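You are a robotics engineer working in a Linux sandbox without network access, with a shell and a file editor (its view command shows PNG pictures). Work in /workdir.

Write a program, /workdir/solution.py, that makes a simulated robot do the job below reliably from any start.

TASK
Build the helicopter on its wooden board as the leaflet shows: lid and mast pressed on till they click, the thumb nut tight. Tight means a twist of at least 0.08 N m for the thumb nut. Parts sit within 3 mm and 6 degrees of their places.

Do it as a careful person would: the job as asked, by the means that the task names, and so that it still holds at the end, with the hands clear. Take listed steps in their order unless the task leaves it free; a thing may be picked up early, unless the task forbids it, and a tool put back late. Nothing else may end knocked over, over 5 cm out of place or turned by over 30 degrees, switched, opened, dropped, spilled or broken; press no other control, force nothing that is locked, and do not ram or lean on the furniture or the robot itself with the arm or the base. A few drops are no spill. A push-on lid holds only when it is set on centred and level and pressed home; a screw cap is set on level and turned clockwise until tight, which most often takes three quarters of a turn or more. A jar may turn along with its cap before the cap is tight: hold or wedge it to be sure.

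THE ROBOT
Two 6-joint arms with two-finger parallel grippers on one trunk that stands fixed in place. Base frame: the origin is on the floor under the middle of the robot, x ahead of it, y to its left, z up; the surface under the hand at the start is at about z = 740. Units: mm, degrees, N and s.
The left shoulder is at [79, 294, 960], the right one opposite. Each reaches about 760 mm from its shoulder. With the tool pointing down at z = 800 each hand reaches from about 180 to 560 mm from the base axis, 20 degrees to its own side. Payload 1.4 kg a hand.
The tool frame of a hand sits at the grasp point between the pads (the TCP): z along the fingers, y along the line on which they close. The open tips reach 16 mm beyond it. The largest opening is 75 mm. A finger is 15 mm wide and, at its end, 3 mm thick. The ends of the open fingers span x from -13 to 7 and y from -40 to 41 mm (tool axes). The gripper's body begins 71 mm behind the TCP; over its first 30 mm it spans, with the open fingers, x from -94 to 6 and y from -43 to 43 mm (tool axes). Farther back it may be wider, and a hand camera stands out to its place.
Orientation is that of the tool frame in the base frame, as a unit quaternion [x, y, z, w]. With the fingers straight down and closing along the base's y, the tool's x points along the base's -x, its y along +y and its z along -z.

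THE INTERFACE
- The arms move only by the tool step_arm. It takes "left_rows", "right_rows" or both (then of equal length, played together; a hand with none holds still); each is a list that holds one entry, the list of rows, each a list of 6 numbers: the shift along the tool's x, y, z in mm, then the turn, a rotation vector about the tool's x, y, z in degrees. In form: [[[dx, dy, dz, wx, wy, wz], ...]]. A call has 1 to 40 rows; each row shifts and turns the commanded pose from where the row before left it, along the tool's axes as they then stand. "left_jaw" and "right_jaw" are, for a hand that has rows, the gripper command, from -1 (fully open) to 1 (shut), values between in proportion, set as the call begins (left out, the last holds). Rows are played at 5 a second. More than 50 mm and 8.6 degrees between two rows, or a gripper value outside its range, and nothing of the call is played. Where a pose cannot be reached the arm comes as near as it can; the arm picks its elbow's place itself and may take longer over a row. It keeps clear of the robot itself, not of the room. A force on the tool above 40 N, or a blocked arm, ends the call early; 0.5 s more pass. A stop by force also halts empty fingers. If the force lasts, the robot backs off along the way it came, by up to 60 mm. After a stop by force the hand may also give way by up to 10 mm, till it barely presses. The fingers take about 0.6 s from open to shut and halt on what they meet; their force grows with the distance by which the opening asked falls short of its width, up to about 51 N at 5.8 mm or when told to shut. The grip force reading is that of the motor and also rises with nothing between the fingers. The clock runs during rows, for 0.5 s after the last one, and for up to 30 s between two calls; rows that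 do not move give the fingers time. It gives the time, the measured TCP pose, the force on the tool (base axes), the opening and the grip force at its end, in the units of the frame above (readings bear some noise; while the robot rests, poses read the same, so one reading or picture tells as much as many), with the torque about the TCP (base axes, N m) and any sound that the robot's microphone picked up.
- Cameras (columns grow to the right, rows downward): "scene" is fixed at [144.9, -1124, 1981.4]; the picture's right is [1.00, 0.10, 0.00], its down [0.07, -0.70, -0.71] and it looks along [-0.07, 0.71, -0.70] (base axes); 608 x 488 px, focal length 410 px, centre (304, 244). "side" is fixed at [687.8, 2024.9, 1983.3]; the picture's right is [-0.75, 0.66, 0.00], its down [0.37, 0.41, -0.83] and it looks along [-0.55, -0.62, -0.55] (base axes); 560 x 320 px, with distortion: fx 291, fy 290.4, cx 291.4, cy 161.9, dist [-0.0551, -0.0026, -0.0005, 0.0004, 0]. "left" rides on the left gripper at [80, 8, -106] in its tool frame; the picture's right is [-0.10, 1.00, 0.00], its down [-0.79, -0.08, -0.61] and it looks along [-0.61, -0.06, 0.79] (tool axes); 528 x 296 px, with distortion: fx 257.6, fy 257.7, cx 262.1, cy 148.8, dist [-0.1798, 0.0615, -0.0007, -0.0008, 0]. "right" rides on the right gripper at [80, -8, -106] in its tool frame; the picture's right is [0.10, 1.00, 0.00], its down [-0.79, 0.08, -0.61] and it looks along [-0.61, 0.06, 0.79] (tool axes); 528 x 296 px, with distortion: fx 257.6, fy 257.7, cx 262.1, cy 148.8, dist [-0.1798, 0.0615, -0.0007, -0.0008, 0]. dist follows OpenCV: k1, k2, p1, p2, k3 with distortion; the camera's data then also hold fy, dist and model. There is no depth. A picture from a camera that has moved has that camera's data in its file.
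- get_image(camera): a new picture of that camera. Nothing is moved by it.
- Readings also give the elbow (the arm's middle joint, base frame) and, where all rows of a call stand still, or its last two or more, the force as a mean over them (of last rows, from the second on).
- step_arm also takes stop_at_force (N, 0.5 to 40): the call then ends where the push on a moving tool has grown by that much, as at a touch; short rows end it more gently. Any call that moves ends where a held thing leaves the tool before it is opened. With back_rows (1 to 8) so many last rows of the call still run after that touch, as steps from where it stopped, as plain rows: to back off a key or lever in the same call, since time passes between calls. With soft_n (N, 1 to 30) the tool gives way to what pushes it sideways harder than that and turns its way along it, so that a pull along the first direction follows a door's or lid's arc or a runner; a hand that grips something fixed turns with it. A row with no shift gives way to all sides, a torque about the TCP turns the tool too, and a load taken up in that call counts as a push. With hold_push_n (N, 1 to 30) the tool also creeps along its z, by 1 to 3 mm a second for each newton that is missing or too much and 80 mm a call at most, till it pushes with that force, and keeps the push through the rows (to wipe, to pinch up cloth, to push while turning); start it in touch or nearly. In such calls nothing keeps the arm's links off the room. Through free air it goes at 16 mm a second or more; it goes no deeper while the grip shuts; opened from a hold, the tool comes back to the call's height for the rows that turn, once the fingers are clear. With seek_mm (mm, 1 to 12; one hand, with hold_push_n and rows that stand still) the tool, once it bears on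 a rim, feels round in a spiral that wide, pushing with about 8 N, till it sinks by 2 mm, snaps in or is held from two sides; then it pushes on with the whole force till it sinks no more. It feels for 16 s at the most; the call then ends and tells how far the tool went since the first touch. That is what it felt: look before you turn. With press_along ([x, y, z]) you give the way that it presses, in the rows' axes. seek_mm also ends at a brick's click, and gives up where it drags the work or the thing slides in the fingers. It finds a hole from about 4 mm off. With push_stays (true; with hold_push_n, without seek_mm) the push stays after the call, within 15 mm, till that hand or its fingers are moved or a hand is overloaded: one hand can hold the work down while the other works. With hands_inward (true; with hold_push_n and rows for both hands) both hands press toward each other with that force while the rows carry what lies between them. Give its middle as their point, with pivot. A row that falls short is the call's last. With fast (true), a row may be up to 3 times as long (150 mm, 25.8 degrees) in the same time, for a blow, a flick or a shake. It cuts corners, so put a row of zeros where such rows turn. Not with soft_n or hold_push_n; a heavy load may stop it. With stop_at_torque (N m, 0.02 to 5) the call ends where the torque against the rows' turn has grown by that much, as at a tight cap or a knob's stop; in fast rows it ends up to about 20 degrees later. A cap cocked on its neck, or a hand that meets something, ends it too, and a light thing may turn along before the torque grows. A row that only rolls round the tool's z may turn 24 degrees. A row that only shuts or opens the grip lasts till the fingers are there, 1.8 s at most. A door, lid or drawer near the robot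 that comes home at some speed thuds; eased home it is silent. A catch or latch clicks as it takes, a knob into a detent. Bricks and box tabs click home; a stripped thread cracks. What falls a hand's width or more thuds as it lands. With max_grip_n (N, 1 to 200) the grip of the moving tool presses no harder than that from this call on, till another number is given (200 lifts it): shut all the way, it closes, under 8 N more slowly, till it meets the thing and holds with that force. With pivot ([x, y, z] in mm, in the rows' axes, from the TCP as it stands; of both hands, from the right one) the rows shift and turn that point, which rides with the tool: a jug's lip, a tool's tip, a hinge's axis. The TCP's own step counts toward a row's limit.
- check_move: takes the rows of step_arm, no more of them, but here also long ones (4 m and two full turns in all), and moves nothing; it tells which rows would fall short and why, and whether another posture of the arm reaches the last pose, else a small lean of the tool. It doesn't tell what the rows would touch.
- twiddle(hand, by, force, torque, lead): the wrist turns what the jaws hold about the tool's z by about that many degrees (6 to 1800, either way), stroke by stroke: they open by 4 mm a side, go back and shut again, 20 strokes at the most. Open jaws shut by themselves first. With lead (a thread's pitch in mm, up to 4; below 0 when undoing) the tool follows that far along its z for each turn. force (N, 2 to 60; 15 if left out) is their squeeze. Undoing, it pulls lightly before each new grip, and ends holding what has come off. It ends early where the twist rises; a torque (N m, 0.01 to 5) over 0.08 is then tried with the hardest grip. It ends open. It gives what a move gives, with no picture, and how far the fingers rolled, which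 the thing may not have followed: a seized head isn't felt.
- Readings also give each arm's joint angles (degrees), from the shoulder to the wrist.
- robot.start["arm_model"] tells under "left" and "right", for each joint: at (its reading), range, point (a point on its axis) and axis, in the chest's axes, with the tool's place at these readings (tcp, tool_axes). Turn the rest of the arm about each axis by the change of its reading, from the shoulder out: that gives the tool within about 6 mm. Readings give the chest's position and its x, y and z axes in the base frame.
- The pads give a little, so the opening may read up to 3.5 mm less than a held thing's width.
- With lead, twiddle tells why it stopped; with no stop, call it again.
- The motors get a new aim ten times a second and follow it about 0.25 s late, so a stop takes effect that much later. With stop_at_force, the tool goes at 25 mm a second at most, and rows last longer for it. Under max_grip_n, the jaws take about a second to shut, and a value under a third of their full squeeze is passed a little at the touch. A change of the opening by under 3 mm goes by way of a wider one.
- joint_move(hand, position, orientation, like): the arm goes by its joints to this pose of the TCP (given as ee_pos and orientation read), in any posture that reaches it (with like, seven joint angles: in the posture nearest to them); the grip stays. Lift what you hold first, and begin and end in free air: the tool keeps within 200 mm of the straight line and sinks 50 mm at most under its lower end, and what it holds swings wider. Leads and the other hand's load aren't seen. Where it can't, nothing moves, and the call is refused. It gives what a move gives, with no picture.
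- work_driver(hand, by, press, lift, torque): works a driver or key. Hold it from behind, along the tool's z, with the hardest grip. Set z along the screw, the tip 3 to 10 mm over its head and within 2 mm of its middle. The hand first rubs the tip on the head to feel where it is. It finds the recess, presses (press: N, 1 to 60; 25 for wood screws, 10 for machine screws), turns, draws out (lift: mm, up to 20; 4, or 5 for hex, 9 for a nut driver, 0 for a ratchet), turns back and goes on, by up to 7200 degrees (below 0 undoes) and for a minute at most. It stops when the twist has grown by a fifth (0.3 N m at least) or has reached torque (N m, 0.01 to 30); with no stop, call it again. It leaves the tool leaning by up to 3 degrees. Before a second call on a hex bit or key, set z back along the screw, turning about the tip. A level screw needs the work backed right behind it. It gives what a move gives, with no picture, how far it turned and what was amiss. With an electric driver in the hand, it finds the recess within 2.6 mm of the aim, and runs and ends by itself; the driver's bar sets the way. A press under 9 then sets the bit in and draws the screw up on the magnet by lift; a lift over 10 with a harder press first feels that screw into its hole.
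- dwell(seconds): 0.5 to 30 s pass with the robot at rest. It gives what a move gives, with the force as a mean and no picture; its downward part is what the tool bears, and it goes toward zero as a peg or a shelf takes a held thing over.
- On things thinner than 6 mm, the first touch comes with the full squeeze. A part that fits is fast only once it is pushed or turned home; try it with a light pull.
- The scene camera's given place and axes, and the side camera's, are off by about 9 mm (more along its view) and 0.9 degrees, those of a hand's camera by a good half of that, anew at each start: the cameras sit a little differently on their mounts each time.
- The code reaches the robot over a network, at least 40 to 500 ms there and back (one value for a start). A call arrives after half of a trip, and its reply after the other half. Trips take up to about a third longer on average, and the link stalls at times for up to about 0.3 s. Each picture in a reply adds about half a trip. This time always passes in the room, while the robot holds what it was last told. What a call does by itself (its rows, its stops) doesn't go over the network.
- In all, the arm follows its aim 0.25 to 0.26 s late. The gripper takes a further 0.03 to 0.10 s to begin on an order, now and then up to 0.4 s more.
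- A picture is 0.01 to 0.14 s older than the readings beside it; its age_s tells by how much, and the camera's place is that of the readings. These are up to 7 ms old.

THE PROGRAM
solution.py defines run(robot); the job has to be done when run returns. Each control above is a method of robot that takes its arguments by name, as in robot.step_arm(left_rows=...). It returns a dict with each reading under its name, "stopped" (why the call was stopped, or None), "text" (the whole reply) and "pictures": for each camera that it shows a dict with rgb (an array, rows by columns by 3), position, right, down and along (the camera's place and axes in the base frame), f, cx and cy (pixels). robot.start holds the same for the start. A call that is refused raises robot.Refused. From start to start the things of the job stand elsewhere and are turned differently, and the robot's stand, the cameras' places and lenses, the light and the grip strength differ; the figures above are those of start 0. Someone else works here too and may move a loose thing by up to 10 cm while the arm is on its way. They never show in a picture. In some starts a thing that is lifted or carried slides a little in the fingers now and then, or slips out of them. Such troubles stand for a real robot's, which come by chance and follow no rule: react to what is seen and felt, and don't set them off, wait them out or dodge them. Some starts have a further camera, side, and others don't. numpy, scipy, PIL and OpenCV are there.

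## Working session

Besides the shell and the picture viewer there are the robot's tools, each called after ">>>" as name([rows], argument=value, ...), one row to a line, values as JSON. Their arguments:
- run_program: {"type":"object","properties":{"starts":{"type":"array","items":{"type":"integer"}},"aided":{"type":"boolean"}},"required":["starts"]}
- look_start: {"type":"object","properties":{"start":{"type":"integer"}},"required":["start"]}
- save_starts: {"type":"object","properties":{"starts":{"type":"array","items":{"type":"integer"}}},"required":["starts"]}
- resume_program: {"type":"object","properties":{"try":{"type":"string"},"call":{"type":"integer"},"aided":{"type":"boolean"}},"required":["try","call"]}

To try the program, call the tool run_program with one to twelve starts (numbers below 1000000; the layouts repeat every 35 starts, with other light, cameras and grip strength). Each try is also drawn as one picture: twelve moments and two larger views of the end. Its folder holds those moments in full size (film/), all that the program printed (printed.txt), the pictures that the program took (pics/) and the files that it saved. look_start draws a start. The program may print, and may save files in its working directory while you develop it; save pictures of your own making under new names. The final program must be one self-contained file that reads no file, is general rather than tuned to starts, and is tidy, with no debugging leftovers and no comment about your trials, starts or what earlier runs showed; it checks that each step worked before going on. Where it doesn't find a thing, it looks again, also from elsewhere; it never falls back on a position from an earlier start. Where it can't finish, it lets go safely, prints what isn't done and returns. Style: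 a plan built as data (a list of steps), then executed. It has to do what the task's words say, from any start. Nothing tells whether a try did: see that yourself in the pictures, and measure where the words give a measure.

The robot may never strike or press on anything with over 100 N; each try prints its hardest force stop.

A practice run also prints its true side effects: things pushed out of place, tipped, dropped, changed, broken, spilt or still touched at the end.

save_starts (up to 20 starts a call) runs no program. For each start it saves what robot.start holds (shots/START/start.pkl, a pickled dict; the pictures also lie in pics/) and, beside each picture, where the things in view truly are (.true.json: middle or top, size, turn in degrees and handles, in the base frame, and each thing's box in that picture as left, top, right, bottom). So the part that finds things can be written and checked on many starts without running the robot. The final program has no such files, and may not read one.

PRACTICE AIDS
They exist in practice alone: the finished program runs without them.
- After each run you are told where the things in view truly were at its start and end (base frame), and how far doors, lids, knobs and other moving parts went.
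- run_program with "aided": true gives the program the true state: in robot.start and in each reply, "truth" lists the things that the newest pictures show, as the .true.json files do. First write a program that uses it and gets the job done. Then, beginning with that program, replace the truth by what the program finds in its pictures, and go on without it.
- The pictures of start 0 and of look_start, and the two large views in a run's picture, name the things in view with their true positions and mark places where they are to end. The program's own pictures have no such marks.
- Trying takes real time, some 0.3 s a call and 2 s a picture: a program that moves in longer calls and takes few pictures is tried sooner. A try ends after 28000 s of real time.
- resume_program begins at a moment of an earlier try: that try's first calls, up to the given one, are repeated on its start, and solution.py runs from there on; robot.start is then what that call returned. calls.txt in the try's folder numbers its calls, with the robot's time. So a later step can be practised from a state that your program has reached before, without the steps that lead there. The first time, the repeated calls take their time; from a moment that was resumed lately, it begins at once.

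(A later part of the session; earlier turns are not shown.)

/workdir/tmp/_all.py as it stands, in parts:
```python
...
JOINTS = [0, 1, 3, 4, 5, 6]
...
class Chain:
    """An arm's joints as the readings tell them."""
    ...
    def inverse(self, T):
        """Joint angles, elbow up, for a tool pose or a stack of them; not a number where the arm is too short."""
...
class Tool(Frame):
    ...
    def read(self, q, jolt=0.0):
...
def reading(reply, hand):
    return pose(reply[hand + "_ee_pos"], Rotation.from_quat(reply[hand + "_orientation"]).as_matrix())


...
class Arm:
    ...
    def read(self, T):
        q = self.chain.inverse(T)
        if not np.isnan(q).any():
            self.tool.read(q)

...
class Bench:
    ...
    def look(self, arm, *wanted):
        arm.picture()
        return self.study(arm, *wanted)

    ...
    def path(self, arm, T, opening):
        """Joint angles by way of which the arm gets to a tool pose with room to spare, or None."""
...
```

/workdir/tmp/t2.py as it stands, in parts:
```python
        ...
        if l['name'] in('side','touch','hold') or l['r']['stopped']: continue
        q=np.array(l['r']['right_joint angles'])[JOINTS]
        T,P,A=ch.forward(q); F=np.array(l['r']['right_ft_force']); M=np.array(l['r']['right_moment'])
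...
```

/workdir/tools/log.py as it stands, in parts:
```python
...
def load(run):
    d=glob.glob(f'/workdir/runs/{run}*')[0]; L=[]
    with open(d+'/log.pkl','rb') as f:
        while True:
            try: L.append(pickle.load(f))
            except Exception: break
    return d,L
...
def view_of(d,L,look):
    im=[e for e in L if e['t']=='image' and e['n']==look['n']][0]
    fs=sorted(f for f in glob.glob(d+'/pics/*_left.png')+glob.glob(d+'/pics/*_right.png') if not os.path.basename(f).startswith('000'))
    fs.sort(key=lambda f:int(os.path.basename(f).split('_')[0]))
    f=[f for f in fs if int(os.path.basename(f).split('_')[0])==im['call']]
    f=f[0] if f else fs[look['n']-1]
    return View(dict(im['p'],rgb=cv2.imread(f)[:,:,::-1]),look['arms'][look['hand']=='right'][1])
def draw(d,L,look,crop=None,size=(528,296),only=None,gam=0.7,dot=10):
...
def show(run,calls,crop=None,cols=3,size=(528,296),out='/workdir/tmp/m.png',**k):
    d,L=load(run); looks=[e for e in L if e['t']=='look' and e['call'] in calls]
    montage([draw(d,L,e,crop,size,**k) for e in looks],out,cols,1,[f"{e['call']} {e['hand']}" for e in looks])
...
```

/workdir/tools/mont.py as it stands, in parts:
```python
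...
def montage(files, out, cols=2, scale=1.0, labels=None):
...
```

```bash
cd /workdir && python tools/log.py 008_start29 27 156 | cut -c1-130; python - <<'E'
import sys; sys.path.insert(0,'tools')
from log import *
show('008_start29',[6,10,16,29,31,33])
E
```

```text
28 r 10 p 225.0 -299.7 934.6 lag -0.4 0.1 -1.2 dq -0.1 -0.1 0.3 -0.3 -0.2 -0.1 F 3 -0 -0 w 0.0 
29   r spacer12 False m0.21 n60 s0 step 0.0 0.0 -0.0 0.0 -0.0 0.0 sig 0.6 0.5 0.8 0.2 0.2 0.2
29   r nut8 False m0.19 n62 s0 step 0.2 0.3 0.1 -0.0 0.0 -0.0 sig 0.6 0.6 0.9 0.2 0.2 0.2
30 r 11 p 372.1 -472.7 955.3 lag -1.4 0.9 -1.6 dq 0.1 -0.5 1.0 -0.6 0.2 0.1 F -3 2 -2 w 0.0 
32 r 10 p 183.0 -469.8 939.6 lag -1.2 -0.1 0.4 dq -0.0 -0.2 0.1 0.1 0.2 -0.4 F 1 -2 0 w 0.0 
34 r 8 p 248.8 -446.0 1009.5 lag 0.8 -0.5 -0.6 dq -0.1 0.3 -0.2 -0.0 -0.1 0.2 F -0 -0 -1 w 0.0 
34 ## plan fuselage left cost 0.3 drop 0 tilt 24 pad [ 0.  0. 22.] relay None cpu 0
35 l 22 p 322.5 -57.3 814.3 lag -1.4 -0.7 1.8 dq 0.1 -0.2 -0.2 0.5 -0.2 -0.1 F -1 1 1 w 60.4 
36 l 2 p 324.3 -57.5 813.0 lag -0.8 -1.5 2.3 dq 0.1 -0.1 -0.4 0.5 -0.3 -0.3 F 0 -1 1 w 60.4 
37   l fuselage2 True m0.43 n329 s3 step -0.3 -0.9 0.0 0.1 -0.0 -0.2 sig 0.5 0.5 0.4 0.1 0.1 0.3
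38 l 5 p 340.9 -54.4 784.2 lag -0.1 0.2 1.3 dq -0.0 0.0 -0.4 0.7 -0.0 0.2 F -1 1 1 w 60.4 
39 l 2 p 339.5 -56.7 783.1 lag 0.5 0.0 -0.2 dq -0.0 0.1 -0.2 0.1 0.1 0.3 F -2 2 -1 w 60.4 
40 l 2 p 338.3 -57.1 783.5 lag 0.4 0.1 -0.9 dq 0.0 0.1 0.1 -0.2 0.3 0.4 F 2 -2 -0 w 60.4 
41   l fuselage2 True m0.37 n334 s2 step 0.5 0.3 0.4 0.0 -0.1 -0.0 sig 0.5 0.4 0.3 0.1 0.1 0.3
42 l 2 p 344.1 -58.0 774.5 lag -0.0 1.1 0.7 dq -0.1 -0.2 0.1 0.2 0.2 0.2 F -1 2 2 w 60.4 
43 l 2 p 343.6 -58.5 772.8 lag -0.4 1.4 0.2 dq -0.1 -0.0 -0.1 0.5 -0.0 -0.1 F -2 2 1 w 60.4 
44   l fuselage2 True m0.41 n321 s1 step -0.1 -0.4 0.0 0.0 -0.0 -0.0 sig 0.5 0.4 0.3 0.1 0.1 0.2
45 l 2 p 345.4 -58.8 772.4 lag -0.3 0.5 0.3 dq -0.1 -0.1 0.0 0.2 -0.1 -0.2 F -0 1 1 w 60.4 
46 l 2 p 345.4 -58.8 772.5 lag 0.5 0.2 0.5 dq -0.2 -0.1 0.0 -0.1 -0.3 -0.3 F -0 -1 0 w 60.4 
47 l 2 p 343.6 -57.7 771.1 lag -0.5 0.9 -0.8 dq -0.2 -0.1 0.4 -0.4 -0.5 -0.6 F 2 -3 0 w 60.4 
48 l 2 p 344.4 -60.1 773.6 lag -0.0 -1.0 0.9 dq 0.0 -0.1 0.1 -0.2 -0.1 -0.4 F 0 -0 0 w 60.4 
49 l 2 p 343.3 -57.6 771.8 lag -0.9 0.4 -0.0 dq 0.1 -0.1 0.3 -0.2 0.1 -0.3 F -2 2 1 w 60.4 
50 l 2 p 345.0 -59.6 773.3 lag 0.3 -1.0 1.1 dq -0.0 -0.1 -0.1 0.0 -0.1 -0.1 F -2 2 1 w 60.4 
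51 l 2 p 344.7 -59.5 772.8 lag 0.8 -1.6 1.3 dq -0.0 -0.0 -0.3 0.1 -0.2 -0.0 F -1 0 1 w 60.4 
52 l 4 p 343.9 -58.7 772.0 lag -0.0 -0.8 0.5 dq 0.0 0.0 -0.1 0.1 -0.0 -0.1 F 2 -2 4 w 45.2 
53 l 7 p 343.9 -56.4 793.3 lag -0.3 1.0 -2.8 dq -0.1 0.2 0.4 -0.4 -0.2 -0.0 F -0 0 -2 w 45.2 
54   l fuselage2 True m0.50 n308 s2 step -0.8 -0.0 0.5 -0.0 -0.8 -0.1 sig 1.2 0.4 0.8 0.9 1.5 0.9
54 ## plan fuselage left cost -3.7 drop 0 tilt 24 pad [ 2.  0. 21.] relay None cpu 0
55 l 28 p 519.3 32.3 839.8 lag -0.8 0.8 -1.1 dq 0.1 -0.3 0.7 -0.5 0.4 0.5 F 2 -0 -0 w 45.2 
56   l fuselage2 True m0.50 n307 s0 step 0.0 -0.1 -0.1 -0.0 -0.1 0.0 sig 0.6 0.3 0.4 0.5 0.6 0.5
57 r 26 p 379.2 40.7 855.4 lag -0.3 -2.0 0.4 dq -0.2 -0.3 0.1 0.6 -0.3 0.3 F -1 -2 0 w 75.0 
58   r board0 True m0.56 n337 s2 step 2.8 -2.5 2.3 0.1 -0.4 -0.5 sig 2.9 4.1 2.6 0.5 0.6 0.5
58   r fuselage2 True m0.57 n107 s1 step 0.4 -0.1 -0.1 -0.0 -0.1 -0.1 sig 0.5 0.4 0.3 0.4 0.3 0.4
59 l 5 p 518.9 29.7 822.5 lag -0.6 0.2 -0.4 dq 0.1 -0.2 0.5 -0.4 0.4 0.5 F 1 -0 -0 w 45.2 
60 l 2 p 516.8 31.1 819.4 lag -1.8 0.7 -3.2 dq 0.2 0.1 0.5 -0.2 0.5 0.4 F 4 -3 -1 w 45.2 
61 l 2 p 519.4 30.3 822.9 lag 0.1 0.1 -1.7 dq 0.1 0.5 -0.6 0.4 0.5 0.3 F -3 1 -2 w 45.2 
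62 l 2 p 517.1 31.4 820.6 lag -0.9 0.9 -3.4 dq 0.1 0.6 -0.5 0.5 0.6 0.3 F 4 -2 -2 w 45.2 
63 l 2 p 517.9 31.1 822.2 lag -0.5 1.1 -2.9 dq -0.0 0.8 -1.1 1.0 0.3 -0.1 F 5 -2 -0 w 45.2 
64 l 2 p 517.1 30.7 821.1 lag -1.1 1.2 -3.9 dq -0.0 0.2 0.4 -0.2 0.1 -0.3 F 4 -2 0 w 45.2 
65 l 2 p 519.3 28.4 826.4 lag 0.8 -0.9 0.7 dq 0.0 0.2 -0.5 0.2 0.1 -0.1 F 2 0 0 w 45.2 
66   l fuselage2 True m0.51 n308 s0 step -0.0 -0.0 -0.0 0.0 -0.0 0.1 sig 0.4 0.3 0.3 0.4 0.5 0.5
67   r fuselage2 True m0.66 n115 s1 step 0.1 -0.0 0.2 0.1 0.1 0.0 sig 0.4 0.4 0.3 0.3 0.3 0.4
      miss -0.2 -1.9 14.1 -0.4 0.6 0.3
68 l 2 p 516.9 29.2 822.1 lag -0.0 -0.2 0.9 dq 0.0 -0.2 0.2 -0.2 0.0 0.1 F -4 4 -0 w 45.2 
69 l 2 p 517.0 29.2 822.2 lag 0.0 -0.4 1.3 dq 0.0 -0.3 0.4 -0.3 0.0 0.2 F -4 2 -0 w 45.2 
70 l 2 p 517.1 29.5 821.8 lag 0.2 -0.3 1.3 dq 0.0 -0.3 0.2 -0.2 0.1 -0.1 F -5 2 -1 w 45.2 
71 l 2 p 517.0 29.7 821.6 lag 0.2 -0.2 1.2 dq 0.1 -0.3 0.4 -0.3 0.2 -0.0 F -0 1 0 w 45.2 
72 l 2 p 517.9 29.9 820.8 lag 1.1 0.2 0.3 dq -0.0 0.3 -0.8 0.5 0.2 -0.1 F -5 2 -0 w 45.2 
73 l 2 p 516.4 29.2 818.7 lag 0.3 -0.3 -2.4 dq -0.0 0.3 -0.0 -0.2 -0.1 -0.2 F -3 3 -0 w 45.2 
74 l 2 p 517.2 29.5 821.5 lag 0.6 -0.2 -1.7 dq -0.1 0.5 -0.5 0.2 -0.2 -0.4 F -1 -1 -2 w 45.2 
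75   l fuselage2 True m0.51 n309 s0 step 0.0 -0.0 -0.0 -0.0 -0.1 0.0 sig 0.4 0.3 0.3 0.4 0.5 0.4
76   r fuselage2 True m0.47 n117 s3 step -0.1 0.1 -0.3 -0.1 -0.1 -0.1 sig 0.3 0.3 0.2 0.3 0.2 0.4
      miss 1.2 0.7 8.5 0.1 -0.0 -0.0
77 l 2 p 517.9 28.7 822.8 lag 0.6 0.1 -1.4 dq -0.1 0.5 -0.7 0.4 -0.1 -0.3 F -4 3 -0 w 45.2 
78 l 2 p 517.3 29.7 822.4 lag 0.6 0.3 -1.4 dq -0.1 0.5 -0.7 0.5 -0.1 -0.4 F 4 -1 -1 w 45.2 
79   l fuselage2 True m0.50 n308 s0 step 0.0 -0.0 0.1 0.0 0.0 0.1 sig 0.4 0.2 0.3 0.4 0.5 0.4
80   r fuselage2 True m0.49 n116 s3 step 0.1 -0.0 0.4 0.1 0.2 0.0 sig 0.3 0.3 0.2 0.3 0.3 0.4
      miss 1.3 0.3 10.2 0.2 0.2 0.1
81 l 2 p 515.8 28.8 820.9 lag -1.2 0.6 -2.3 dq -0.0 0.4 -0.4 0.6 -0.0 -0.4 F 4 -3 -1 w 45.2 
82 l 2 p 516.9 29.2 821.8 lag -0.8 0.5 -2.2 dq -0.0 0.7 -0.9 1.0 0.0 -0.5 F -1 0 -1 w 45.2 
83   l fuselage2 True m0.51 n308 s0 step 0.1 -0.0 -0.1 -0.0 -0.1 0.0 sig 0.4 0.2 0.3 0.4 0.5 0.4
84   r fuselage2 True m0.56 n115 s3 step 0.1 -0.0 0.4 0.1 0.2 0.0 sig 0.3 0.3 0.2 0.3 0.3 0.4
      miss 1.6 0.6 9.6 0.3 -0.0 0.2
85 l 2 p 517.3 27.8 822.3 lag -1.0 0.6 -1.6 dq -0.0 0.4 -0.6 0.7 -0.0 -0.3 F -1 2 -1 w 45.2 
86 l 2 p 517.3 27.7 821.6 lag -0.5 -0.3 -1.9 dq 0.0 0.6 -0.8 0.7 -0.0 -0.2 F 4 -1 -1 w 45.2 
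87 l 2 p 516.6 28.9 820.7 lag -0.7 0.1 -2.9 dq 0.0 0.8 -0.9 0.7 0.1 -0.2 F 5 -2 -0 w 45.2 
88 l 2 p 516.6 28.9 820.8 lag -0.8 0.0 -3.6 dq 0.1 0.9 -1.0 0.8 0.1 -0.2 F 3 -3 -1 w 45.2 
89 l 2 p 517.1 29.3 821.1 lag -0.3 0.4 -3.9 dq -0.0 1.0 -1.1 0.8 -0.0 -0.2 F 1 -0 -2 w 45.2 
90 l 2 p 517.1 29.1 822.3 lag 0.0 0.4 -3.2 dq -0.0 0.9 -1.1 0.8 0.0 -0.1 F 4 -1 -2 w 45.2 
91 l 2 p 515.9 29.4 822.1 lag -0.9 0.7 -3.0 dq -0.1 0.7 -0.7 0.7 -0.1 -0.1 F 6 -2 -2 w 45.2 
92   l fuselage2 True m0.50 n307 s0 step 0.0 -0.0 -0.1 -0.1 -0.1 0.0 sig 0.4 0.2 0.3 0.4 0.5 0.4
93   r fuselage2 True m0.46 n116 s1 step -0.2 0.1 -0.2 -0.0 -0.0 -0.0 sig 0.3 0.3 0.2 0.3 0.3 0.3
      miss 1.7 1.7 9.2 0.0 -0.2 0.1
94 l 5 p 518.8 27.3 823.1 lag 0.2 0.2 0.5 dq -0.0 0.1 -0.4 0.4 0.1 -0.0 F 0 -0 0 w 45.2 
      miss -1.7 -2.6 10.1 -0.6 0.1 0.0
94 ## The fuselage was held up 10.1 mm above its place.
95 l 2 p 518.3 28.7 823.8 lag -0.4 1.5 -3.1 dq -0.1 0.3 0.1 0.0 0.0 -0.2 F 5 -2 -0 w 45.2 
96 l 2 p 517.7 27.7 825.5 lag 0.0 0.1 0.4 dq 0.0 0.1 -0.4 0.4 0.1 -0.3 F -3 2 -0 w 45.2 
97 l 2 p 516.6 29.2 822.6 lag -0.8 0.5 0.0 dq 0.0 -0.3 0.4 -0.1 0.2 -0.3 F 2 -1 1 w 45.2 
98 l 2 p 516.6 29.2 822.6 lag -1.3 0.5 0.4 dq 0.1 -0.3 0.5 0.0 0.2 -0.4 F 1 0 0 w 45.2 
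99 l 2 p 518.3 28.8 821.8 lag -0.1 0.1 0.1 dq 0.1 0.1 -0.3 0.3 0.2 -0.2 F -4 2 -1 w 45.2 
100 l 2 p 516.7 29.8 819.0 lag -1.0 0.8 -2.8 dq 0.1 0.0 0.6 -0.3 0.3 -0.1 F 5 -2 -2 w 45.2 
101 l 2 p 517.6 29.7 821.1 lag -0.6 1.2 -2.8 dq -0.0 -0.1 0.8 -0.6 0.3 -0.0 F -0 -0 -2 w 45.2 
102 l 2 p 517.3 28.7 821.4 lag -0.7 0.5 -3.1 dq 0.1 0.0 0.6 -0.5 0.3 -0.0 F 1 -0 -1 w 45.2 
103   l fuselage2 True m0.51 n307 s0 step 0.0 -0.0 0.0 -0.0 -0.0 0.0 sig 0.4 0.2 0.3 0.3 0.5 0.4
104   r fuselage2 True m0.51 n124 s1 step -0.0 0.1 -0.2 -0.1 -0.0 -0.0 sig 0.3 0.3 0.2 0.3 0.3 0.3
      miss 0.4 0.3 8.2 -0.3 -0.0 0.3
105 l 5 p 519.6 28.3 822.7 lag 1.0 0.3 0.7 dq -0.0 0.3 -0.8 0.6 0.3 -0.0 F 3 -2 1 w 45.2 
      miss -1.0 -2.6 9.4 -0.1 -0.1 -0.1
105 ## The fuselage was held up 9.4 mm above its place.
106 l 2 p 519.2 27.9 825.6 lag 0.7 -0.0 -1.6 dq 0.1 0.7 -1.1 0.7 0.4 -0.0 F -2 2 -2 w 45.2 
107 l 2 p 515.8 30.2 820.8 lag -0.7 0.9 -3.0 dq 0.1 0.9 -1.2 1.1 0.5 -0.1 F 6 -3 0 w 45.2 
108 l 2 p 517.1 28.9 822.6 lag -0.5 0.2 -2.2 dq 0.1 0.6 -0.8 0.7 0.4 -0.3 F 7 -4 -1 w 45.2 
109 l 2 p 517.0 28.9 822.3 lag -0.8 -0.0 -2.3 dq 0.1 0.4 -0.4 0.4 0.3 -0.4 F 5 -2 -1 w 45.2 
110   l fuselage2 True m0.51 n309 s0 step -0.0 -0.0 0.1 0.0 0.1 0.0 sig 0.4 0.2 0.3 0.3 0.5 0.4
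111   r fuselage2 True m0.44 n115 s2 step 0.1 -0.1 0.3 0.1 0.0 0.0 sig 0.3 0.3 0.2 0.3 0.3 0.3
      miss 0.1 1.0 9.8 0.1 0.3 0.0
112 l 2 p 518.9 29.0 824.1 lag 0.1 0.1 -0.3 dq -0.0 0.0 -0.0 0.0 0.0 -0.3 F -2 2 -2 w 45.2 
113 l 2 p 518.4 29.2 823.6 lag 0.7 -0.4 0.7 dq -0.1 0.3 -0.8 0.5 -0.2 -0.3 F -6 2 -1 w 45.2 
114 l 2 p 516.1 30.0 820.7 lag -0.9 -0.1 -1.1 dq -0.1 0.4 -0.5 0.5 -0.4 -0.2 F 3 -1 -0 w 45.2 
115 l 2 p 516.7 29.8 821.9 lag -1.2 -0.3 -0.8 dq 0.1 0.5 -0.8 0.9 -0.0 -0.2 F 4 -2 -0 w 45.2 
116 l 2 p 516.9 30.4 820.2 lag -1.4 0.3 -2.6 dq 0.1 0.5 -0.4 0.6 0.1 -0.2 F 6 -3 -2 w 45.2 
117 l 2 p 518.3 30.3 822.4 lag -0.2 0.7 -1.6 dq -0.0 0.4 -0.4 0.4 0.1 -0.1 F 6 -3 -1 w 45.2 
118 l 2 p 517.1 30.5 821.9 lag -0.7 1.3 -1.9 dq -0.0 0.1 0.1 0.1 0.3 -0.1 F 6 -2 -1 w 45.2 
119   l fuselage2 True m0.51 n308 s0 step 0.0 -0.0 -0.0 -0.0 -0.0 0.0 sig 0.4 0.2 0.3 0.3 0.5 0.4
120   r fuselage2 True m0.47 n114 s2 step -0.0 -0.1 0.3 0.1 0.2 0.0 sig 0.3 0.3 0.2 0.3 0.3 0.3
      miss 1.7 0.6 9.4 0.1 0.1 0.2
121 l 2 p 518.8 27.5 825.1 lag 0.3 -0.1 1.2 dq 0.1 -0.1 -0.1 0.1 0.3 0.0 F -7 3 -1 w 45.2 
122 l 2 p 517.2 29.9 821.3 lag -0.1 0.9 -0.5 dq -0.0 0.0 0.0 0.1 0.2 0.1 F 3 -1 -1 w 45.2 
123 l 2 p 517.0 30.1 821.2 lag -0.2 1.4 -1.2 dq -0.1 -0.0 0.2 -0.1 0.1 0.0 F 3 -2 -1 w 45.2 
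124 l 2 p 518.3 28.5 823.8 lag 1.0 0.3 0.8 dq -0.1 0.5 -1.1 0.8 0.1 -0.0 F -5 2 -1 w 45.2 
125 l 2 p 518.1 29.2 823.0 lag 1.7 0.4 1.2 dq -0.1 0.7 -1.6 1.1 0.1 -0.1 F -0 -0 1 w 45.2 
126 l 2 p 515.7 29.5 818.9 lag -0.0 0.5 -2.2 dq -0.1 0.5 -0.5 0.4 0.0 -0.2 F 5 -2 -1 w 45.2 
127 l 2 p 517.1 28.1 822.2 lag 0.4 -0.8 -1.1 dq 0.0 0.6 -1.0 0.6 -0.1 -0.3 F 1 -0 -1 w 45.2 
128   l fuselage2 True m0.50 n308 s0 step 0.1 -0.0 -0.1 -0.1 -0.1 0.0 sig 0.4 0.2 0.3 0.3 0.5 0.4
129   r fuselage2 True m0.35 n114 s1 step 0.0 -0.0 0.1 0.0 0.1 0.0 sig 0.3 0.3 0.2 0.3 0.3 0.3
      miss 1.0 -0.2 9.8 -0.1 0.2 0.1
130 l 2 p 517.0 27.5 821.9 lag 0.3 -0.4 -1.2 dq -0.1 0.3 -0.3 0.1 -0.2 -0.3 F -2 1 -2 w 45.2 
131 l 2 p 514.9 29.1 820.1 lag -1.3 0.5 -3.0 dq -0.1 0.1 0.5 -0.3 -0.3 -0.4 F 5 -2 -1 w 45.2 
132 l 2 p 517.8 28.0 824.0 lag 0.6 -0.1 -0.5 dq -0.1 0.1 -0.0 -0.1 -0.3 -0.4 F -3 1 -1 w 45.2 
133 l 2 p 516.7 28.4 824.4 lag 0.5 -0.1 1.3 dq -0.0 0.0 -0.4 0.3 -0.1 -0.4 F 0 0 -1 w 45.2 
134 l 2 p 516.0 28.5 823.6 lag -0.1 -0.1 2.1 dq -0.0 0.1 -0.6 0.8 -0.1 -0.4 F 1 -0 0 w 45.2 
135 l 2 p 515.8 28.5 822.5 lag -0.6 -0.2 2.2 dq 0.0 0.1 -0.6 0.8 -0.0 -0.2 F -0 -0 -0 w 45.2 
136 l 2 p 515.7 28.5 822.4 lag -1.3 -0.3 2.4 dq 0.1 0.0 -0.6 0.9 0.0 0.0 F -0 0 0 w 45.2 
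137   l fuselage2 True m0.51 n308 s0 step 0.0 -0.0 -0.1 -0.1 -0.1 0.0 sig 0.4 0.2 0.3 0.3 0.5 0.4
138   r fuselage2 True m0.55 n114 s2 step 0.1 -0.1 0.3 0.1 0.1 0.0 sig 0.3 0.3 0.2 0.3 0.3 0.3
      miss 1.5 0.9 11.0 0.2 -0.0 0.3
139 l 2 p 517.0 27.9 818.7 lag -0.9 0.5 0.1 dq -0.1 -0.2 0.3 -0.0 -0.1 0.1 F 2 -1 0 w 45.2 
140 l 2 p 516.1 28.2 818.5 lag -1.1 0.6 -1.8 dq -0.0 -0.3 1.0 -0.7 -0.0 0.2 F 6 -2 -0 w 45.2 
141 l 2 p 517.5 28.1 822.9 lag 0.3 0.4 0.8 dq -0.1 -0.1 0.1 -0.0 -0.0 0.0 F -5 2 -1 w 45.2 
142 l 2 p 516.3 28.1 821.2 lag 0.1 0.2 0.3 dq -0.0 0.2 -0.5 0.5 -0.0 -0.2 F 0 -0 0 w 45.2 
143   l fuselage2 True m0.51 n308 s0 step 0.0 -0.0 -0.1 -0.1 -0.1 -0.0 sig 0.4 0.2 0.3 0.3 0.5 0.4
144   r fuselage2 True m0.49 n114 s1 step -0.0 -0.0 0.2 0.1 0.1 0.0 sig 0.3 0.3 0.2 0.3 0.3 0.3
      miss 1.1 0.5 9.8 0.2 -0.0 0.0
145 l 2 p 516.5 27.4 819.3 lag -0.3 0.5 0.8 dq -0.1 0.3 -0.9 1.0 -0.1 -0.2 F -2 2 0 w 45.2 
      miss -0.6 -0.4 7.7 0.1 -0.1 -0.1
146 l 2 p 517.0 27.6 817.3 lag 0.1 0.5 1.3 dq -0.1 0.4 -1.2 1.2 -0.1 -0.1 F -2 0 0 w 45.2 
      miss -0.4 -0.9 5.7 0.2 -0.1 -0.1
147 l 2 p 517.3 27.8 815.7 lag 0.4 0.7 2.2 dq -0.2 0.5 -1.5 1.5 -0.2 -0.2 F 0 0 0 w 45.2 
      miss -0.3 -1.1 4.1 0.2 -0.1 -0.1
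148 l 2 p 517.0 27.6 812.8 lag 0.0 0.4 1.8 dq -0.1 0.4 -1.2 1.3 -0.1 -0.1 F 1 -0 1 w 45.2 
      miss -0.5 -0.8 1.1 0.2 -0.1 -0.1
149 l 2 p 516.8 27.4 812.3 lag -0.3 0.2 2.5 dq -0.1 0.4 -1.4 1.5 -0.3 -0.2 F 3 -2 3 w 45.2 
      miss -0.8 -0.5 0.6 0.2 -0.0 -0.2
150 l 4 p 517.3 27.0 811.7 lag 0.2 -0.2 1.9 dq 0.0 0.3 -1.0 1.0 0.1 -0.1 F 2 -1 1 w 53.4 
151 l 5 p 517.1 32.9 821.8 lag -0.2 -0.8 -1.5 dq 0.1 0.6 -0.8 0.5 0.1 0.2 F 1 -1 -2 w 53.4 
152 l 5 p 517.5 46.4 848.4 lag 0.1 -0.2 -1.9 dq 0.1 0.4 -0.4 0.1 0.3 0.3 F 2 -1 -1 w 53.4 
153   l fuselage2 True m0.48 n301 s0 step 0.3 0.2 0.2 -0.4 0.3 -0.6 sig 0.7 0.7 3.0 1.5 1.5 3.0
154   r fuselage2 True m0.58 n253 s2 step -0.4 -0.0 -0.5 -0.1 -0.1 -0.0 sig 0.6 0.4 0.4 0.6 0.4 0.5
      miss -0.1 0.2 -0.3 -0.5 0.2 -0.6
154 ## 0 fuselage ok t=175 pics=46 cpu=21
154 ## plan cell left cost 1.5 drop 16 tilt 18 pad [ 0.  0. 41.] relay None cpu 0
155 l 18 p 401.0 266.6 829.1 lag 1.0 -0.9 -0.6 dq 0.0 0.5 -0.6 0.4 -0.3 -0.7 F 3 -0 -1 w 33.3 
156   l cell11 True m0.67 n191 s1 step 0.1 -0.0 -0.2 0.0 -0.0 -0.1 sig 0.2 0.4 0.4 0.1 0.1 0.5
```

View /workdir/tmp/m.png

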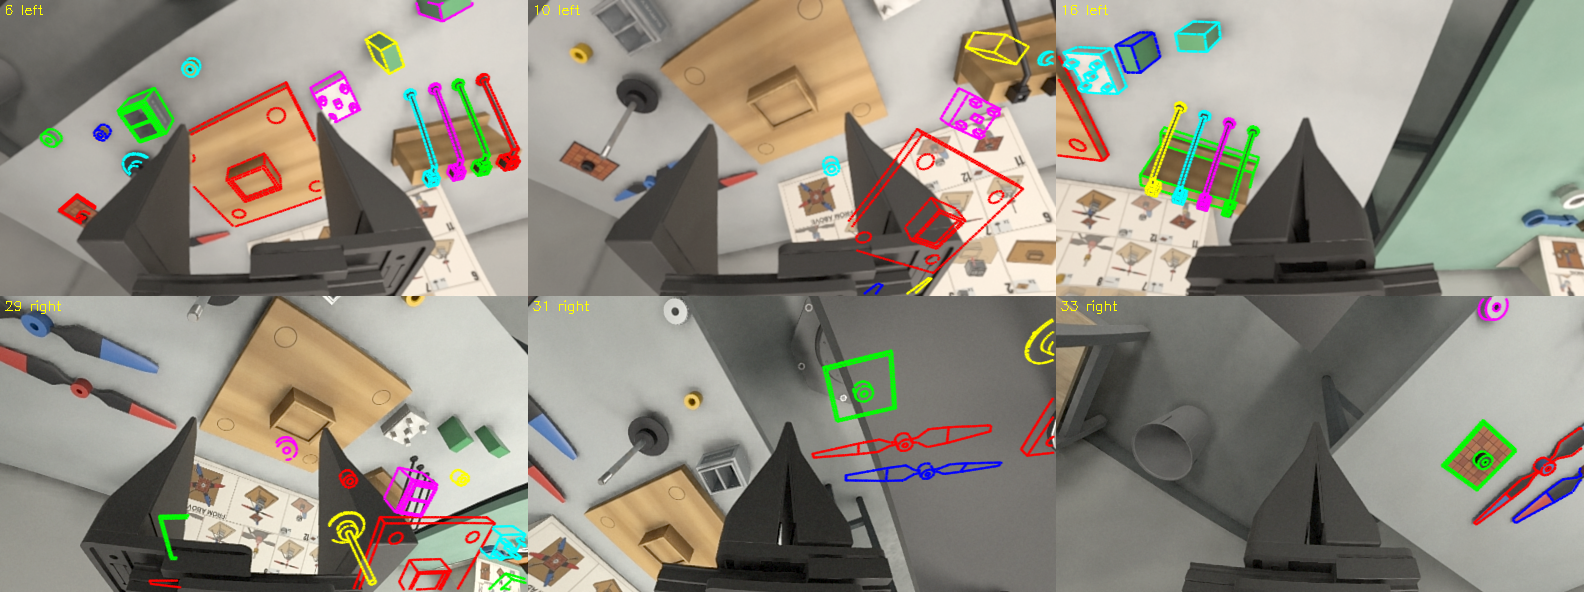

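```bash
cd /workdir && python - <<'E'
p='tools/log.py'; s=open(p).read()
s=s.replace("""    f=[f for f in fs if int(os.path.basename(f).split('_')[0])==im['call']]
    f=f[0] if f else fs[look['n']-1]
""","""    f=fs[look['n']-1-sum(e['t']=='image' for e in L)+len(fs)]
""")
open(p,'w').write(s)
E
ls runs/008_start29/pics/*.png | wc -l; ls runs/008_start29/pics/*.png | tail -3; head -8 runs/008_start29/calls.txt | cut -c1-200
cat > tmp/jr.py <<'E'
import sys; sys.path.insert(0,'tools')
from log import *
d,L=load(sys.argv[1]); h=sys.argv[2]
C=[e for e in L if e['t']=='call' and h+'_rows' in e['k']]
ch=Chain(pickle.load(open(d+'/state0.pkl','rb'))['start'],h)
aim=np.array([e['aims'][h] for e in C]); q=np.array([(np.array(e['r'][h+'_joint angles'])[JOINTS]+ch.inverse(reading(e['r'],h)))/2 for e in C])
E=q-aim; dA=np.diff(aim,axis=0); dQ=np.diff(q,axis=0); n=np.array([len(e['k'][h+'_rows'][0]) for e in C])[1:]
W=500;H=330
ims=[]
for mode in (0,1,2):
  for j in (0,1,2,3):
    im=np.full((H,400,3),255,np.uint8); R=1.5
    cv2.line(im,(200,0),(200,H),(200,200,200)); cv2.line(im,(0,H//2),(400,H//2),(200,200,200)); 
    for g in (-1,-.5,.5,1): cv2.line(im,(0,int(H/2-g/R*H/2)),(400,int(H/2-g/R*H/2)),(235,235,235)); cv2.line(im,(int(200+g/R*200),0),(int(200+g/R*200),H),(235,235,235))
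    for k in range(1,len(dA)):
        x=dA[k,j] if mode<2 else dA[k,j]-E[k,j]; y=(dQ[k,j],E[k+1,j],dQ[k,j])[mode]
        col=(0,0,255) if dA[k-1,j]>0 else (255,0,0)
        if n[k]>2: col=(0,160,0)
        cv2.circle(im,(int(200+np.clip(x,-R,R)/R*195),int(H/2-np.clip(y,-R,R)/R*H/2)),1,col,-1)
    cv2.putText(im,f"J{j+1} "+('dq vs dcmd','err vs dcmd','dq vs (cmd-q0)')[mode],(5,30),0,.5,(0,0,0)); ims.append(im)
montage(ims,'tmp/m.png',4)
E
python tmp/jr.py 008_start29 left
```

```text
264
runs/008_start29/pics/980_right.png
runs/008_start29/pics/989_left.png
runs/008_start29/pics/990_right.png
1 2.7 s step_arm
2 2.8 s get_image
3 6.4 s step_arm
4 6.4 s get_image
5 10.1 s step_arm
6 10.1 s get_image
7 12.6 s step_arm
8 12.6 s get_image
```

View /workdir/tmp/m.png

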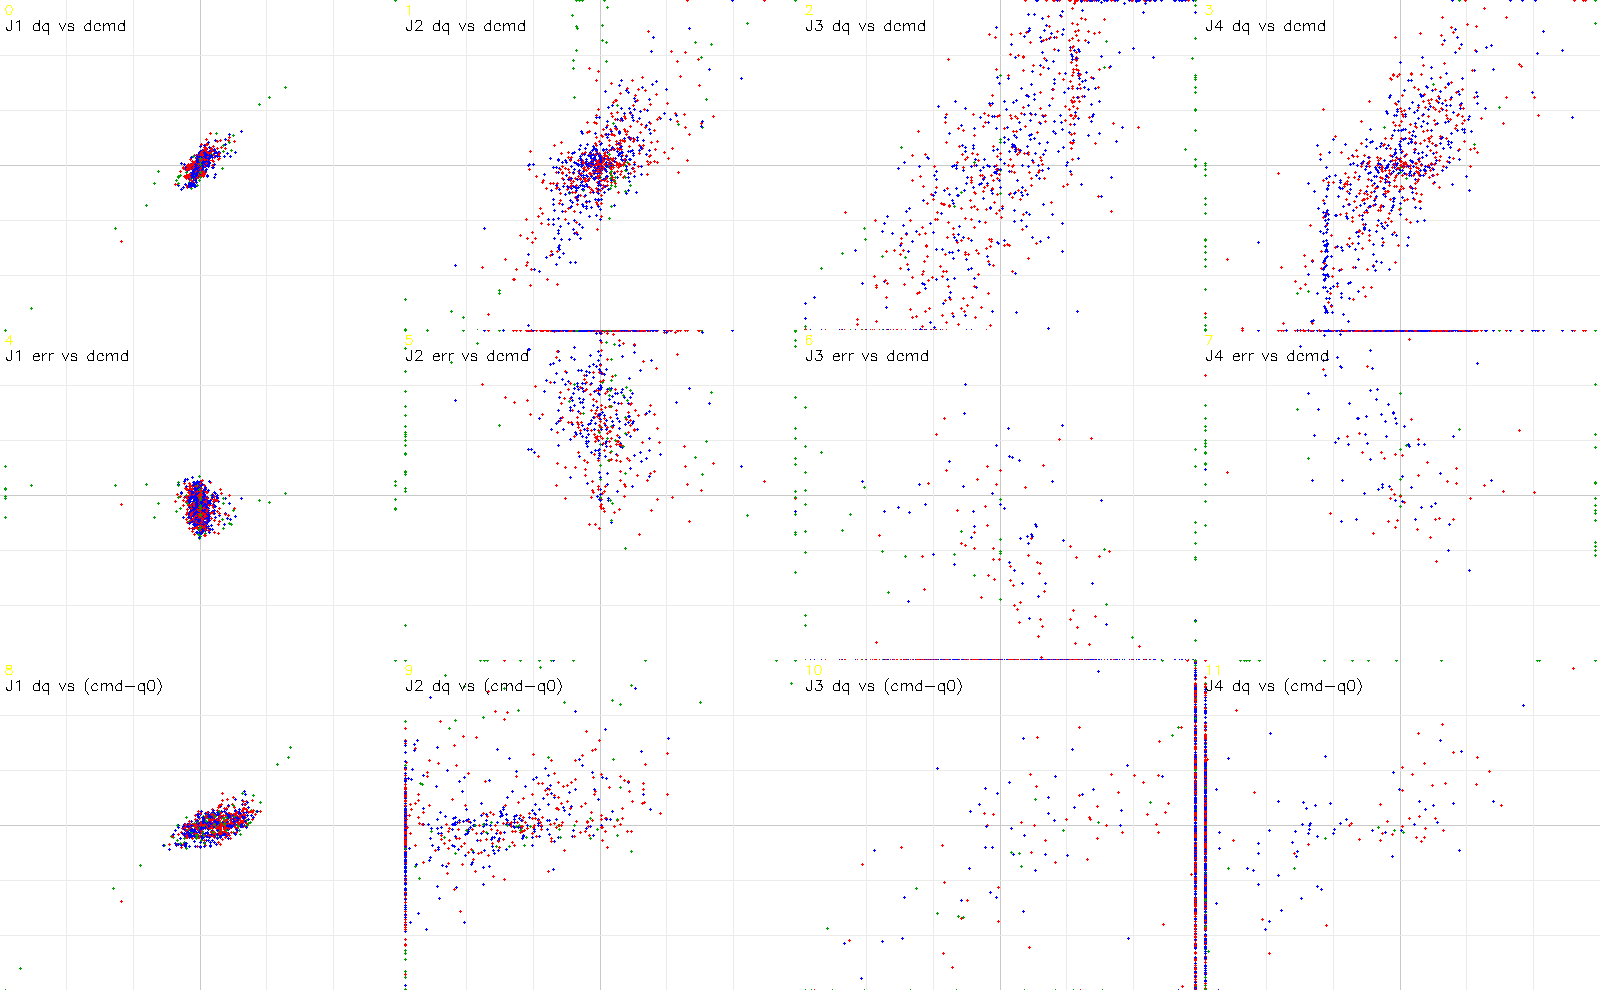

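```bash
cd /workdir && python tools/log.py 008_start29 154 1175 cn | grep -v ' r ' | awk 'NR%14==0 || /##/' | cut -c1-125 | head -70; python tools/log.py 008_start29 225 262 cmn | cut -c1-125
```

```text
154 ## 0 fuselage ok t=175 pics=46 cpu=21
154 ## plan cell left cost 1.5 drop 16 tilt 18 pad [ 0.  0. 41.] relay None cpu 0
164 ## plan cell left cost -2.4 drop 16 tilt 18 pad [-0.  2. 41.] relay None cpu 0
175 l 2 p 516.2 39.0 880.7 lag 1.2 -0.4 1.4 dq -0.0 0.3 -0.9 0.4 0.0 0.1 F -2 2 0 w 18.4 
192 ## 1 cell ok t=238 pics=58 cpu=34
192 ## plan cell left cost 1.8 drop 16 tilt 30 pad [ 0.  0. 41.] relay None cpu 0
208 ## plan cell left cost -2.1 drop 16 tilt 30 pad [-1. -0. 41.] relay None cpu 0
227 l 2 p 517.0 18.2 879.0 lag 0.4 0.8 6.0 dq -0.1 0.5 -2.3 2.1 0.1 -0.1 F -4 1 -1 w 31.6 
247 l 2 p 516.8 17.3 878.8 lag 1.8 1.8 4.4 dq -0.1 0.5 -2.1 1.8 0.7 -0.3 F 2 -1 -0 w 31.6 
257 ## The cell was held up 28.1 mm above its place.
262 l 2 p 516.9 16.3 878.9 lag 1.9 2.5 8.5 dq -0.2 1.1 -4.1 3.7 0.5 -0.2 F 4 -3 -0 w 31.6 
280 l 2 p 517.7 16.8 880.8 lag 2.7 0.7 10.3 dq 0.0 0.7 -3.7 3.0 0.8 -0.1 F -7 3 -2 w 31.6 
298 l 2 p 516.4 17.2 877.8 lag 1.9 2.3 7.1 dq -0.0 1.0 -3.8 3.3 0.9 -0.3 F 5 -2 0 w 31.6 
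303 ## The cell was held up 42.9 mm above its place.
315 l 2 p 518.5 15.9 882.2 lag 3.6 2.2 10.5 dq -0.3 0.8 -3.9 3.1 0.3 -0.2 F -4 2 -2 w 31.6 
333 l 2 p 516.2 16.1 880.2 lag 1.1 1.5 9.1 dq -0.1 0.5 -3.1 2.9 0.2 -0.1 F 4 -1 1 w 31.5 
351 l 2 p 517.2 16.2 867.5 lag 1.9 1.5 9.9 dq -0.2 0.7 -3.6 3.3 0.2 -0.2 F 2 -1 -0 w 31.5 
353 ## The cell was held up 24.4 mm above its place.
366 l 2 p 517.4 17.0 880.3 lag 2.9 1.8 20.6 dq -0.2 0.9 -6.4 5.8 0.4 -0.3 F -8 2 -2 w 31.5 
384 l 2 p 516.3 17.7 877.5 lag 1.0 2.2 17.9 dq -0.1 0.6 -5.4 5.3 0.4 -0.1 F 5 -2 -0 w 31.5 
402 l 2 p 517.3 15.9 875.9 lag 2.0 1.2 21.6 dq -0.2 0.7 -6.4 6.0 0.1 -0.3 F 0 -0 1 w 31.5 
406 ## The cell was held up 23.8 mm above its place.
408 ## Trouble: the cell does not go in.
408 ## plan cell left cost -2.2 drop 16 tilt 29 pad [-1.  0. 41.] relay None cpu 0
416 l 2 p 517.5 16.8 877.1 lag 2.7 1.2 29.4 dq -0.3 0.7 -8.0 7.6 -0.1 -0.4 F -2 3 -1 w 31.5 
436 l 2 p 515.3 15.3 876.7 lag 2.4 1.8 28.3 dq -0.2 0.8 -8.0 7.6 0.2 -0.2 F 4 -2 0 w 31.5 
448 ## The cell was held up 32.8 mm above its place.
451 l 2 p 517.2 15.1 882.2 lag 4.9 -0.4 39.6 dq -0.2 1.4 -11.7 10.6 -0.0 -0.4 F -6 3 -2 w 31.5 
469 l 2 p 517.0 15.9 880.0 lag 5.6 1.2 36.8 dq -0.2 1.0 -10.3 9.4 0.5 -0.2 F 1 -0 -1 w 31.5 
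487 l 2 p 514.9 16.6 877.5 lag 2.1 0.9 35.1 dq -0.2 1.3 -10.5 10.2 -0.1 -0.4 F 6 -2 0 w 31.5 
499 ## The cell was held up 32.0 mm above its place.
502 l 2 p 516.8 15.2 881.5 lag 5.3 0.1 45.5 dq -0.2 0.8 -12.0 11.3 0.3 -0.3 F -4 2 -1 w 31.5 
520 l 2 p 516.6 16.6 879.8 lag 4.9 2.3 43.1 dq -0.4 0.9 -11.5 11.2 0.4 -0.4 F 0 -1 0 w 31.5 
538 l 2 p 515.8 17.8 876.7 lag 5.6 2.1 41.6 dq -0.4 1.1 -11.8 11.4 0.4 -0.7 F 4 -2 -1 w 31.5 
547 ## The cell was held up 29.6 mm above its place.
553 l 2 p 515.9 16.4 876.9 lag 4.9 2.2 46.6 dq -0.3 0.4 -11.6 11.6 0.5 -0.2 F 4 -2 -1 w 31.5 
571 l 2 p 516.6 16.0 880.2 lag 4.9 0.8 48.2 dq -0.3 1.1 -13.2 12.8 0.2 -0.5 F -2 1 -1 w 31.5 
589 l 2 p 516.0 16.9 879.1 lag 5.8 1.6 48.3 dq -0.4 0.7 -12.3 12.0 0.2 -0.4 F 2 -1 0 w 31.5 
599 ## The cell was held up 26.2 mm above its place.
601 ## Trouble: the cell does not go in.
601 ## plan cell left cost -2.2 drop 16 tilt 30 pad [-2.  0. 41.] relay None cpu 0
602 l 7 p 522.4 14.6 919.9 lag 5.5 -1.4 21.9 dq -0.2 6.8 -18.2 11.2 -0.1 -0.3 F -3 1 -0 w 31.5 
621 l 2 p 517.6 16.1 880.7 lag 5.1 -1.9 21.0 dq -0.1 1.9 -8.4 6.5 0.1 -0.1 F -2 2 -1 w 31.5 
639 l 2 p 516.2 16.3 879.3 lag 4.9 -0.6 19.3 dq -0.1 2.4 -8.9 7.1 0.3 0.0 F 3 -2 -0 w 31.5 
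653 ## The cell was held up 40.9 mm above its place.
656 l 2 p 517.6 15.8 880.6 lag 6.3 -1.2 22.5 dq -0.1 2.1 -9.0 6.8 0.3 -0.0 F -4 2 0 w 31.5 
674 l 2 p 516.2 16.4 875.6 lag 5.4 -1.7 18.8 dq -0.1 2.2 -8.5 6.6 0.0 -0.4 F 6 -1 1 w 31.5 
692 l 2 p 516.9 15.3 879.4 lag 4.5 -1.2 20.1 dq -0.1 1.5 -7.4 6.0 0.2 -0.1 F 2 -1 -0 w 31.5 
707 ## The cell was held up 26.0 mm above its place.
723 l 2 p 516.4 15.8 879.1 lag 5.7 -1.5 30.3 dq -0.2 2.1 -10.8 9.1 -0.2 -0.4 F -3 2 -2 w 31.5 
741 l 2 p 516.9 15.3 881.1 lag 6.5 -1.5 32.6 dq -0.2 2.0 -11.1 9.3 0.1 -0.4 F -4 2 -1 w 31.5 
750 ## The cell was held up 27.3 mm above its place.
756 l 2 p 516.6 15.8 879.7 lag 7.5 -0.3 43.9 dq -0.3 1.6 -13.0 11.7 0.2 -0.5 F -1 1 -0 w 31.5 
774 l 2 p 516.2 16.5 879.1 lag 7.2 -1.4 44.4 dq -0.2 1.9 -13.7 12.2 0.1 -0.5 F -4 1 -1 w 31.5 
792 l 2 p 518.6 15.7 882.6 lag 8.9 -1.5 44.8 dq -0.2 2.0 -14.0 12.0 0.2 -0.4 F -5 2 -1 w 31.5 
801 ## The cell was held up 32.9 mm above its place.
803 ## Trouble: the cell does not go in.
803 ## plan cell left cost -2.2 drop 16 tilt 29 pad [-2.  0. 41.] relay None cpu 0
808 l 10 p 507.3 19.1 876.0 lag 5.2 -3.5 17.6 dq -0.1 1.1 -5.8 4.3 -0.4 0.2 F 5 -3 3 w 31.5 
826 l 2 p 517.1 15.5 880.2 lag 2.6 -2.0 14.3 dq 0.0 1.8 -6.6 5.1 -0.0 0.3 F -3 1 -1 w 31.5 
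844 l 2 p 518.5 14.3 882.5 lag 4.4 -2.1 16.2 dq -0.0 1.9 -7.3 5.3 0.0 0.0 F -5 4 -1 w 31.5 
850 ## The cell was held up 45.4 mm above its place.
861 l 2 p 518.0 14.3 882.3 lag 5.0 -2.0 16.4 dq -0.0 2.6 -8.7 6.3 0.2 0.1 F -4 2 -1 w 31.5 
879 l 2 p 518.1 13.0 882.6 lag 4.9 -2.6 16.2 dq 0.1 2.3 -8.0 5.8 0.3 -0.1 F -5 2 -1 w 31.5 
897 l 6 p 516.3 15.2 860.5 lag 3.4 -2.7 13.0 dq 0.1 1.3 -5.5 4.3 0.0 0.1 F 6 -2 -2 w 31.5 
898 ## The cell was held up 20.6 mm above its place.
912 l 2 p 517.5 15.4 880.8 lag 5.6 -1.8 19.3 dq -0.1 2.3 -8.7 6.6 -0.1 -0.0 F -5 3 -2 w 31.5 
930 l 2 p 515.6 15.7 879.1 lag 3.0 -0.8 15.6 dq -0.0 1.8 -7.0 5.7 0.3 -0.2 F 4 -3 0 w 31.5 
941 ## The cell was held up 27.4 mm above its place.
945 l 2 p 516.6 16.6 880.3 lag 5.3 -1.8 32.8 dq 0.0 1.9 -11.1 9.5 0.4 0.1 F -7 2 -2 w 31.5 
225 l 2 p 516.3 17.1 878.2 lag 0.3 0.1 3.1 dq -0.0 0.7 -2.2 1.8 0.1 0.2 F 3 -2 -1 w 31.6 
226 l 2 p 517.8 16.1 882.8 lag 0.9 -0.8 7.1 dq 0.1 0.7 -3.0 2.4 0.1 0.0 F -4 2 -1 w 31.6 
227 l 2 p 517.0 18.2 879.0 lag 0.4 0.8 6.0 dq -0.1 0.5 -2.3 2.1 0.1 -0.1 F -4 1 -1 w 31.6 
228 l 2 p 518.8 16.9 879.9 lag 1.8 0.5 6.8 dq -0.1 0.6 -2.6 2.1 0.1 -0.2 F -6 3 -1 w 31.6 
      miss 1.0 -0.7 45.8 -0.1 -0.2 -0.1
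231 l 2 p 517.9 16.5 879.1 lag 1.4 0.8 7.3 dq -0.0 0.5 -2.6 2.2 0.4 -0.2 F 0 1 1 w 31.6 
232 l 2 p 517.9 16.6 879.0 lag 1.9 0.5 7.5 dq 0.0 0.9 -3.5 2.8 0.6 -0.3 F 1 1 1 w 31.6 
233 l 2 p 516.8 17.7 875.6 lag 1.3 1.2 4.4 dq -0.0 1.2 -3.5 2.9 0.5 -0.4 F 3 -2 -1 w 31.6 
234 l 2 p 516.9 17.7 877.0 lag 1.1 1.7 3.6 dq -0.1 0.7 -2.3 2.1 0.4 -0.2 F 6 -3 -0 w 31.6 
235 l 2 p 517.3 16.6 879.0 lag 1.1 1.3 4.3 dq -0.1 0.7 -2.3 2.0 0.4 -0.0 F -2 2 0 w 31.6 
      miss 0.9 0.8 44.2 0.1 0.1 0.1
238 l 2 p 519.2 15.2 882.1 lag 2.2 0.7 7.0 dq -0.1 0.5 -2.6 2.0 0.3 0.1 F -5 2 -0 w 31.6 
239 l 2 p 516.0 17.5 876.3 lag 0.3 1.8 2.9 dq -0.1 0.1 -1.0 1.0 0.4 0.3 F 6 -2 -0 w 31.6 
240 l 2 p 517.4 16.2 879.7 lag 0.7 1.0 3.9 dq -0.0 0.2 -1.4 1.2 0.4 0.2 F -2 1 -1 w 31.6 
      miss 1.1 0.1 44.6 -0.0 -0.1 -0.1
243 l 2 p 519.4 14.9 881.8 lag 2.5 0.6 6.1 dq -0.1 0.2 -1.8 1.3 0.4 -0.1 F -5 3 -1 w 31.6 
244 l 2 p 517.4 16.0 880.1 lag 2.2 0.6 6.0 dq -0.0 0.8 -3.0 2.3 0.5 -0.1 F -0 -1 -0 w 31.6 
245 l 2 p 515.6 17.4 876.3 lag 0.8 1.7 2.5 dq -0.1 0.4 -1.5 1.4 0.5 -0.3 F 6 -3 0 w 31.6 
246 l 2 p 518.3 15.7 882.0 lag 2.4 0.7 5.9 dq -0.0 0.6 -2.5 1.8 0.6 -0.3 F -5 2 -1 w 31.6 
247 l 2 p 516.8 17.3 878.8 lag 1.8 1.8 4.4 dq -0.1 0.5 -2.1 1.8 0.7 -0.3 F 2 -1 -0 w 31.6 
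248 l 2 p 517.1 16.4 880.2 lag 1.8 1.6 5.3 dq -0.0 0.4 -2.1 1.8 0.7 -0.5 F -2 2 -2 w 31.6 
249 l 2 p 517.1 16.4 880.3 lag 1.8 1.7 5.8 dq -0.0 0.4 -2.1 1.9 0.7 -0.6 F -3 3 -0 w 31.6 
      miss 1.1 0.1 45.4 -0.1 -0.0 -0.1
252 l 2 p 516.5 16.4 875.4 lag 1.0 2.6 3.4 dq -0.1 0.2 -1.2 1.3 0.6 -0.3 F 5 -2 -1 w 31.6 
      miss -0.0 0.3 40.5 0.2 0.0 0.2
253 l 2 p 517.1 15.9 874.3 lag 1.6 2.1 4.8 dq -0.1 0.0 -1.3 1.2 0.6 -0.4 F 0 -0 -1 w 31.6 
      miss -0.5 -0.5 39.4 -0.0 0.1 0.1
254 l 2 p 516.9 16.5 872.9 lag 1.5 2.7 5.9 dq -0.1 -0.1 -1.2 1.3 0.6 -0.3 F 2 -0 0 w 31.6 
      miss 0.1 -0.2 38.0 0.0 0.1 0.3
255 l 2 p 516.9 15.9 868.9 lag 1.5 2.1 4.4 dq -0.1 -0.0 -1.0 1.0 0.7 -0.2 F 3 -1 0 w 31.6 
      miss -0.5 -0.2 34.0 0.0 0.1 0.3
256 l 2 p 516.9 16.3 867.1 lag 1.5 2.5 5.1 dq -0.1 -0.1 -1.0 1.2 0.7 -0.3 F 2 -1 0 w 31.6 
      miss -0.0 -0.2 32.2 0.0 0.1 0.3
257 l 6 p 517.3 16.8 863.0 lag 2.2 2.9 9.9 dq -0.2 -0.1 -2.2 2.3 0.7 -0.3 F 2 -2 0 w 31.6 
      miss 0.5 -0.6 28.1 0.0 0.1 0.3
257 ## The cell was held up 28.1 mm above its place.
258 l 7 p 519.4 14.7 885.8 lag 3.6 1.0 10.7 dq -0.1 1.0 -4.5 3.3 0.6 -0.4 F -6 2 -1 w 31.6 
259 l 2 p 515.7 17.8 876.4 lag 2.5 2.5 7.6 dq -0.2 1.1 -3.9 3.4 0.6 -0.3 F 6 -2 1 w 31.6 
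260 l 2 p 517.6 15.9 881.3 lag 3.1 1.8 10.3 dq -0.2 1.2 -4.7 3.8 0.5 -0.1 F 5 -3 1 w 31.6 
261 l 2 p 516.6 16.7 878.5 lag 2.3 2.4 8.8 dq -0.2 1.1 -4.2 3.7 0.5 -0.2 F 0 -1 -1 w 31.6 
262 l 2 p 516.9 16.3 878.9 lag 1.9 2.5 8.5 dq -0.2 1.1 -4.1 3.7 0.5 -0.2 F 4 -3 -0 w 31.6 
```

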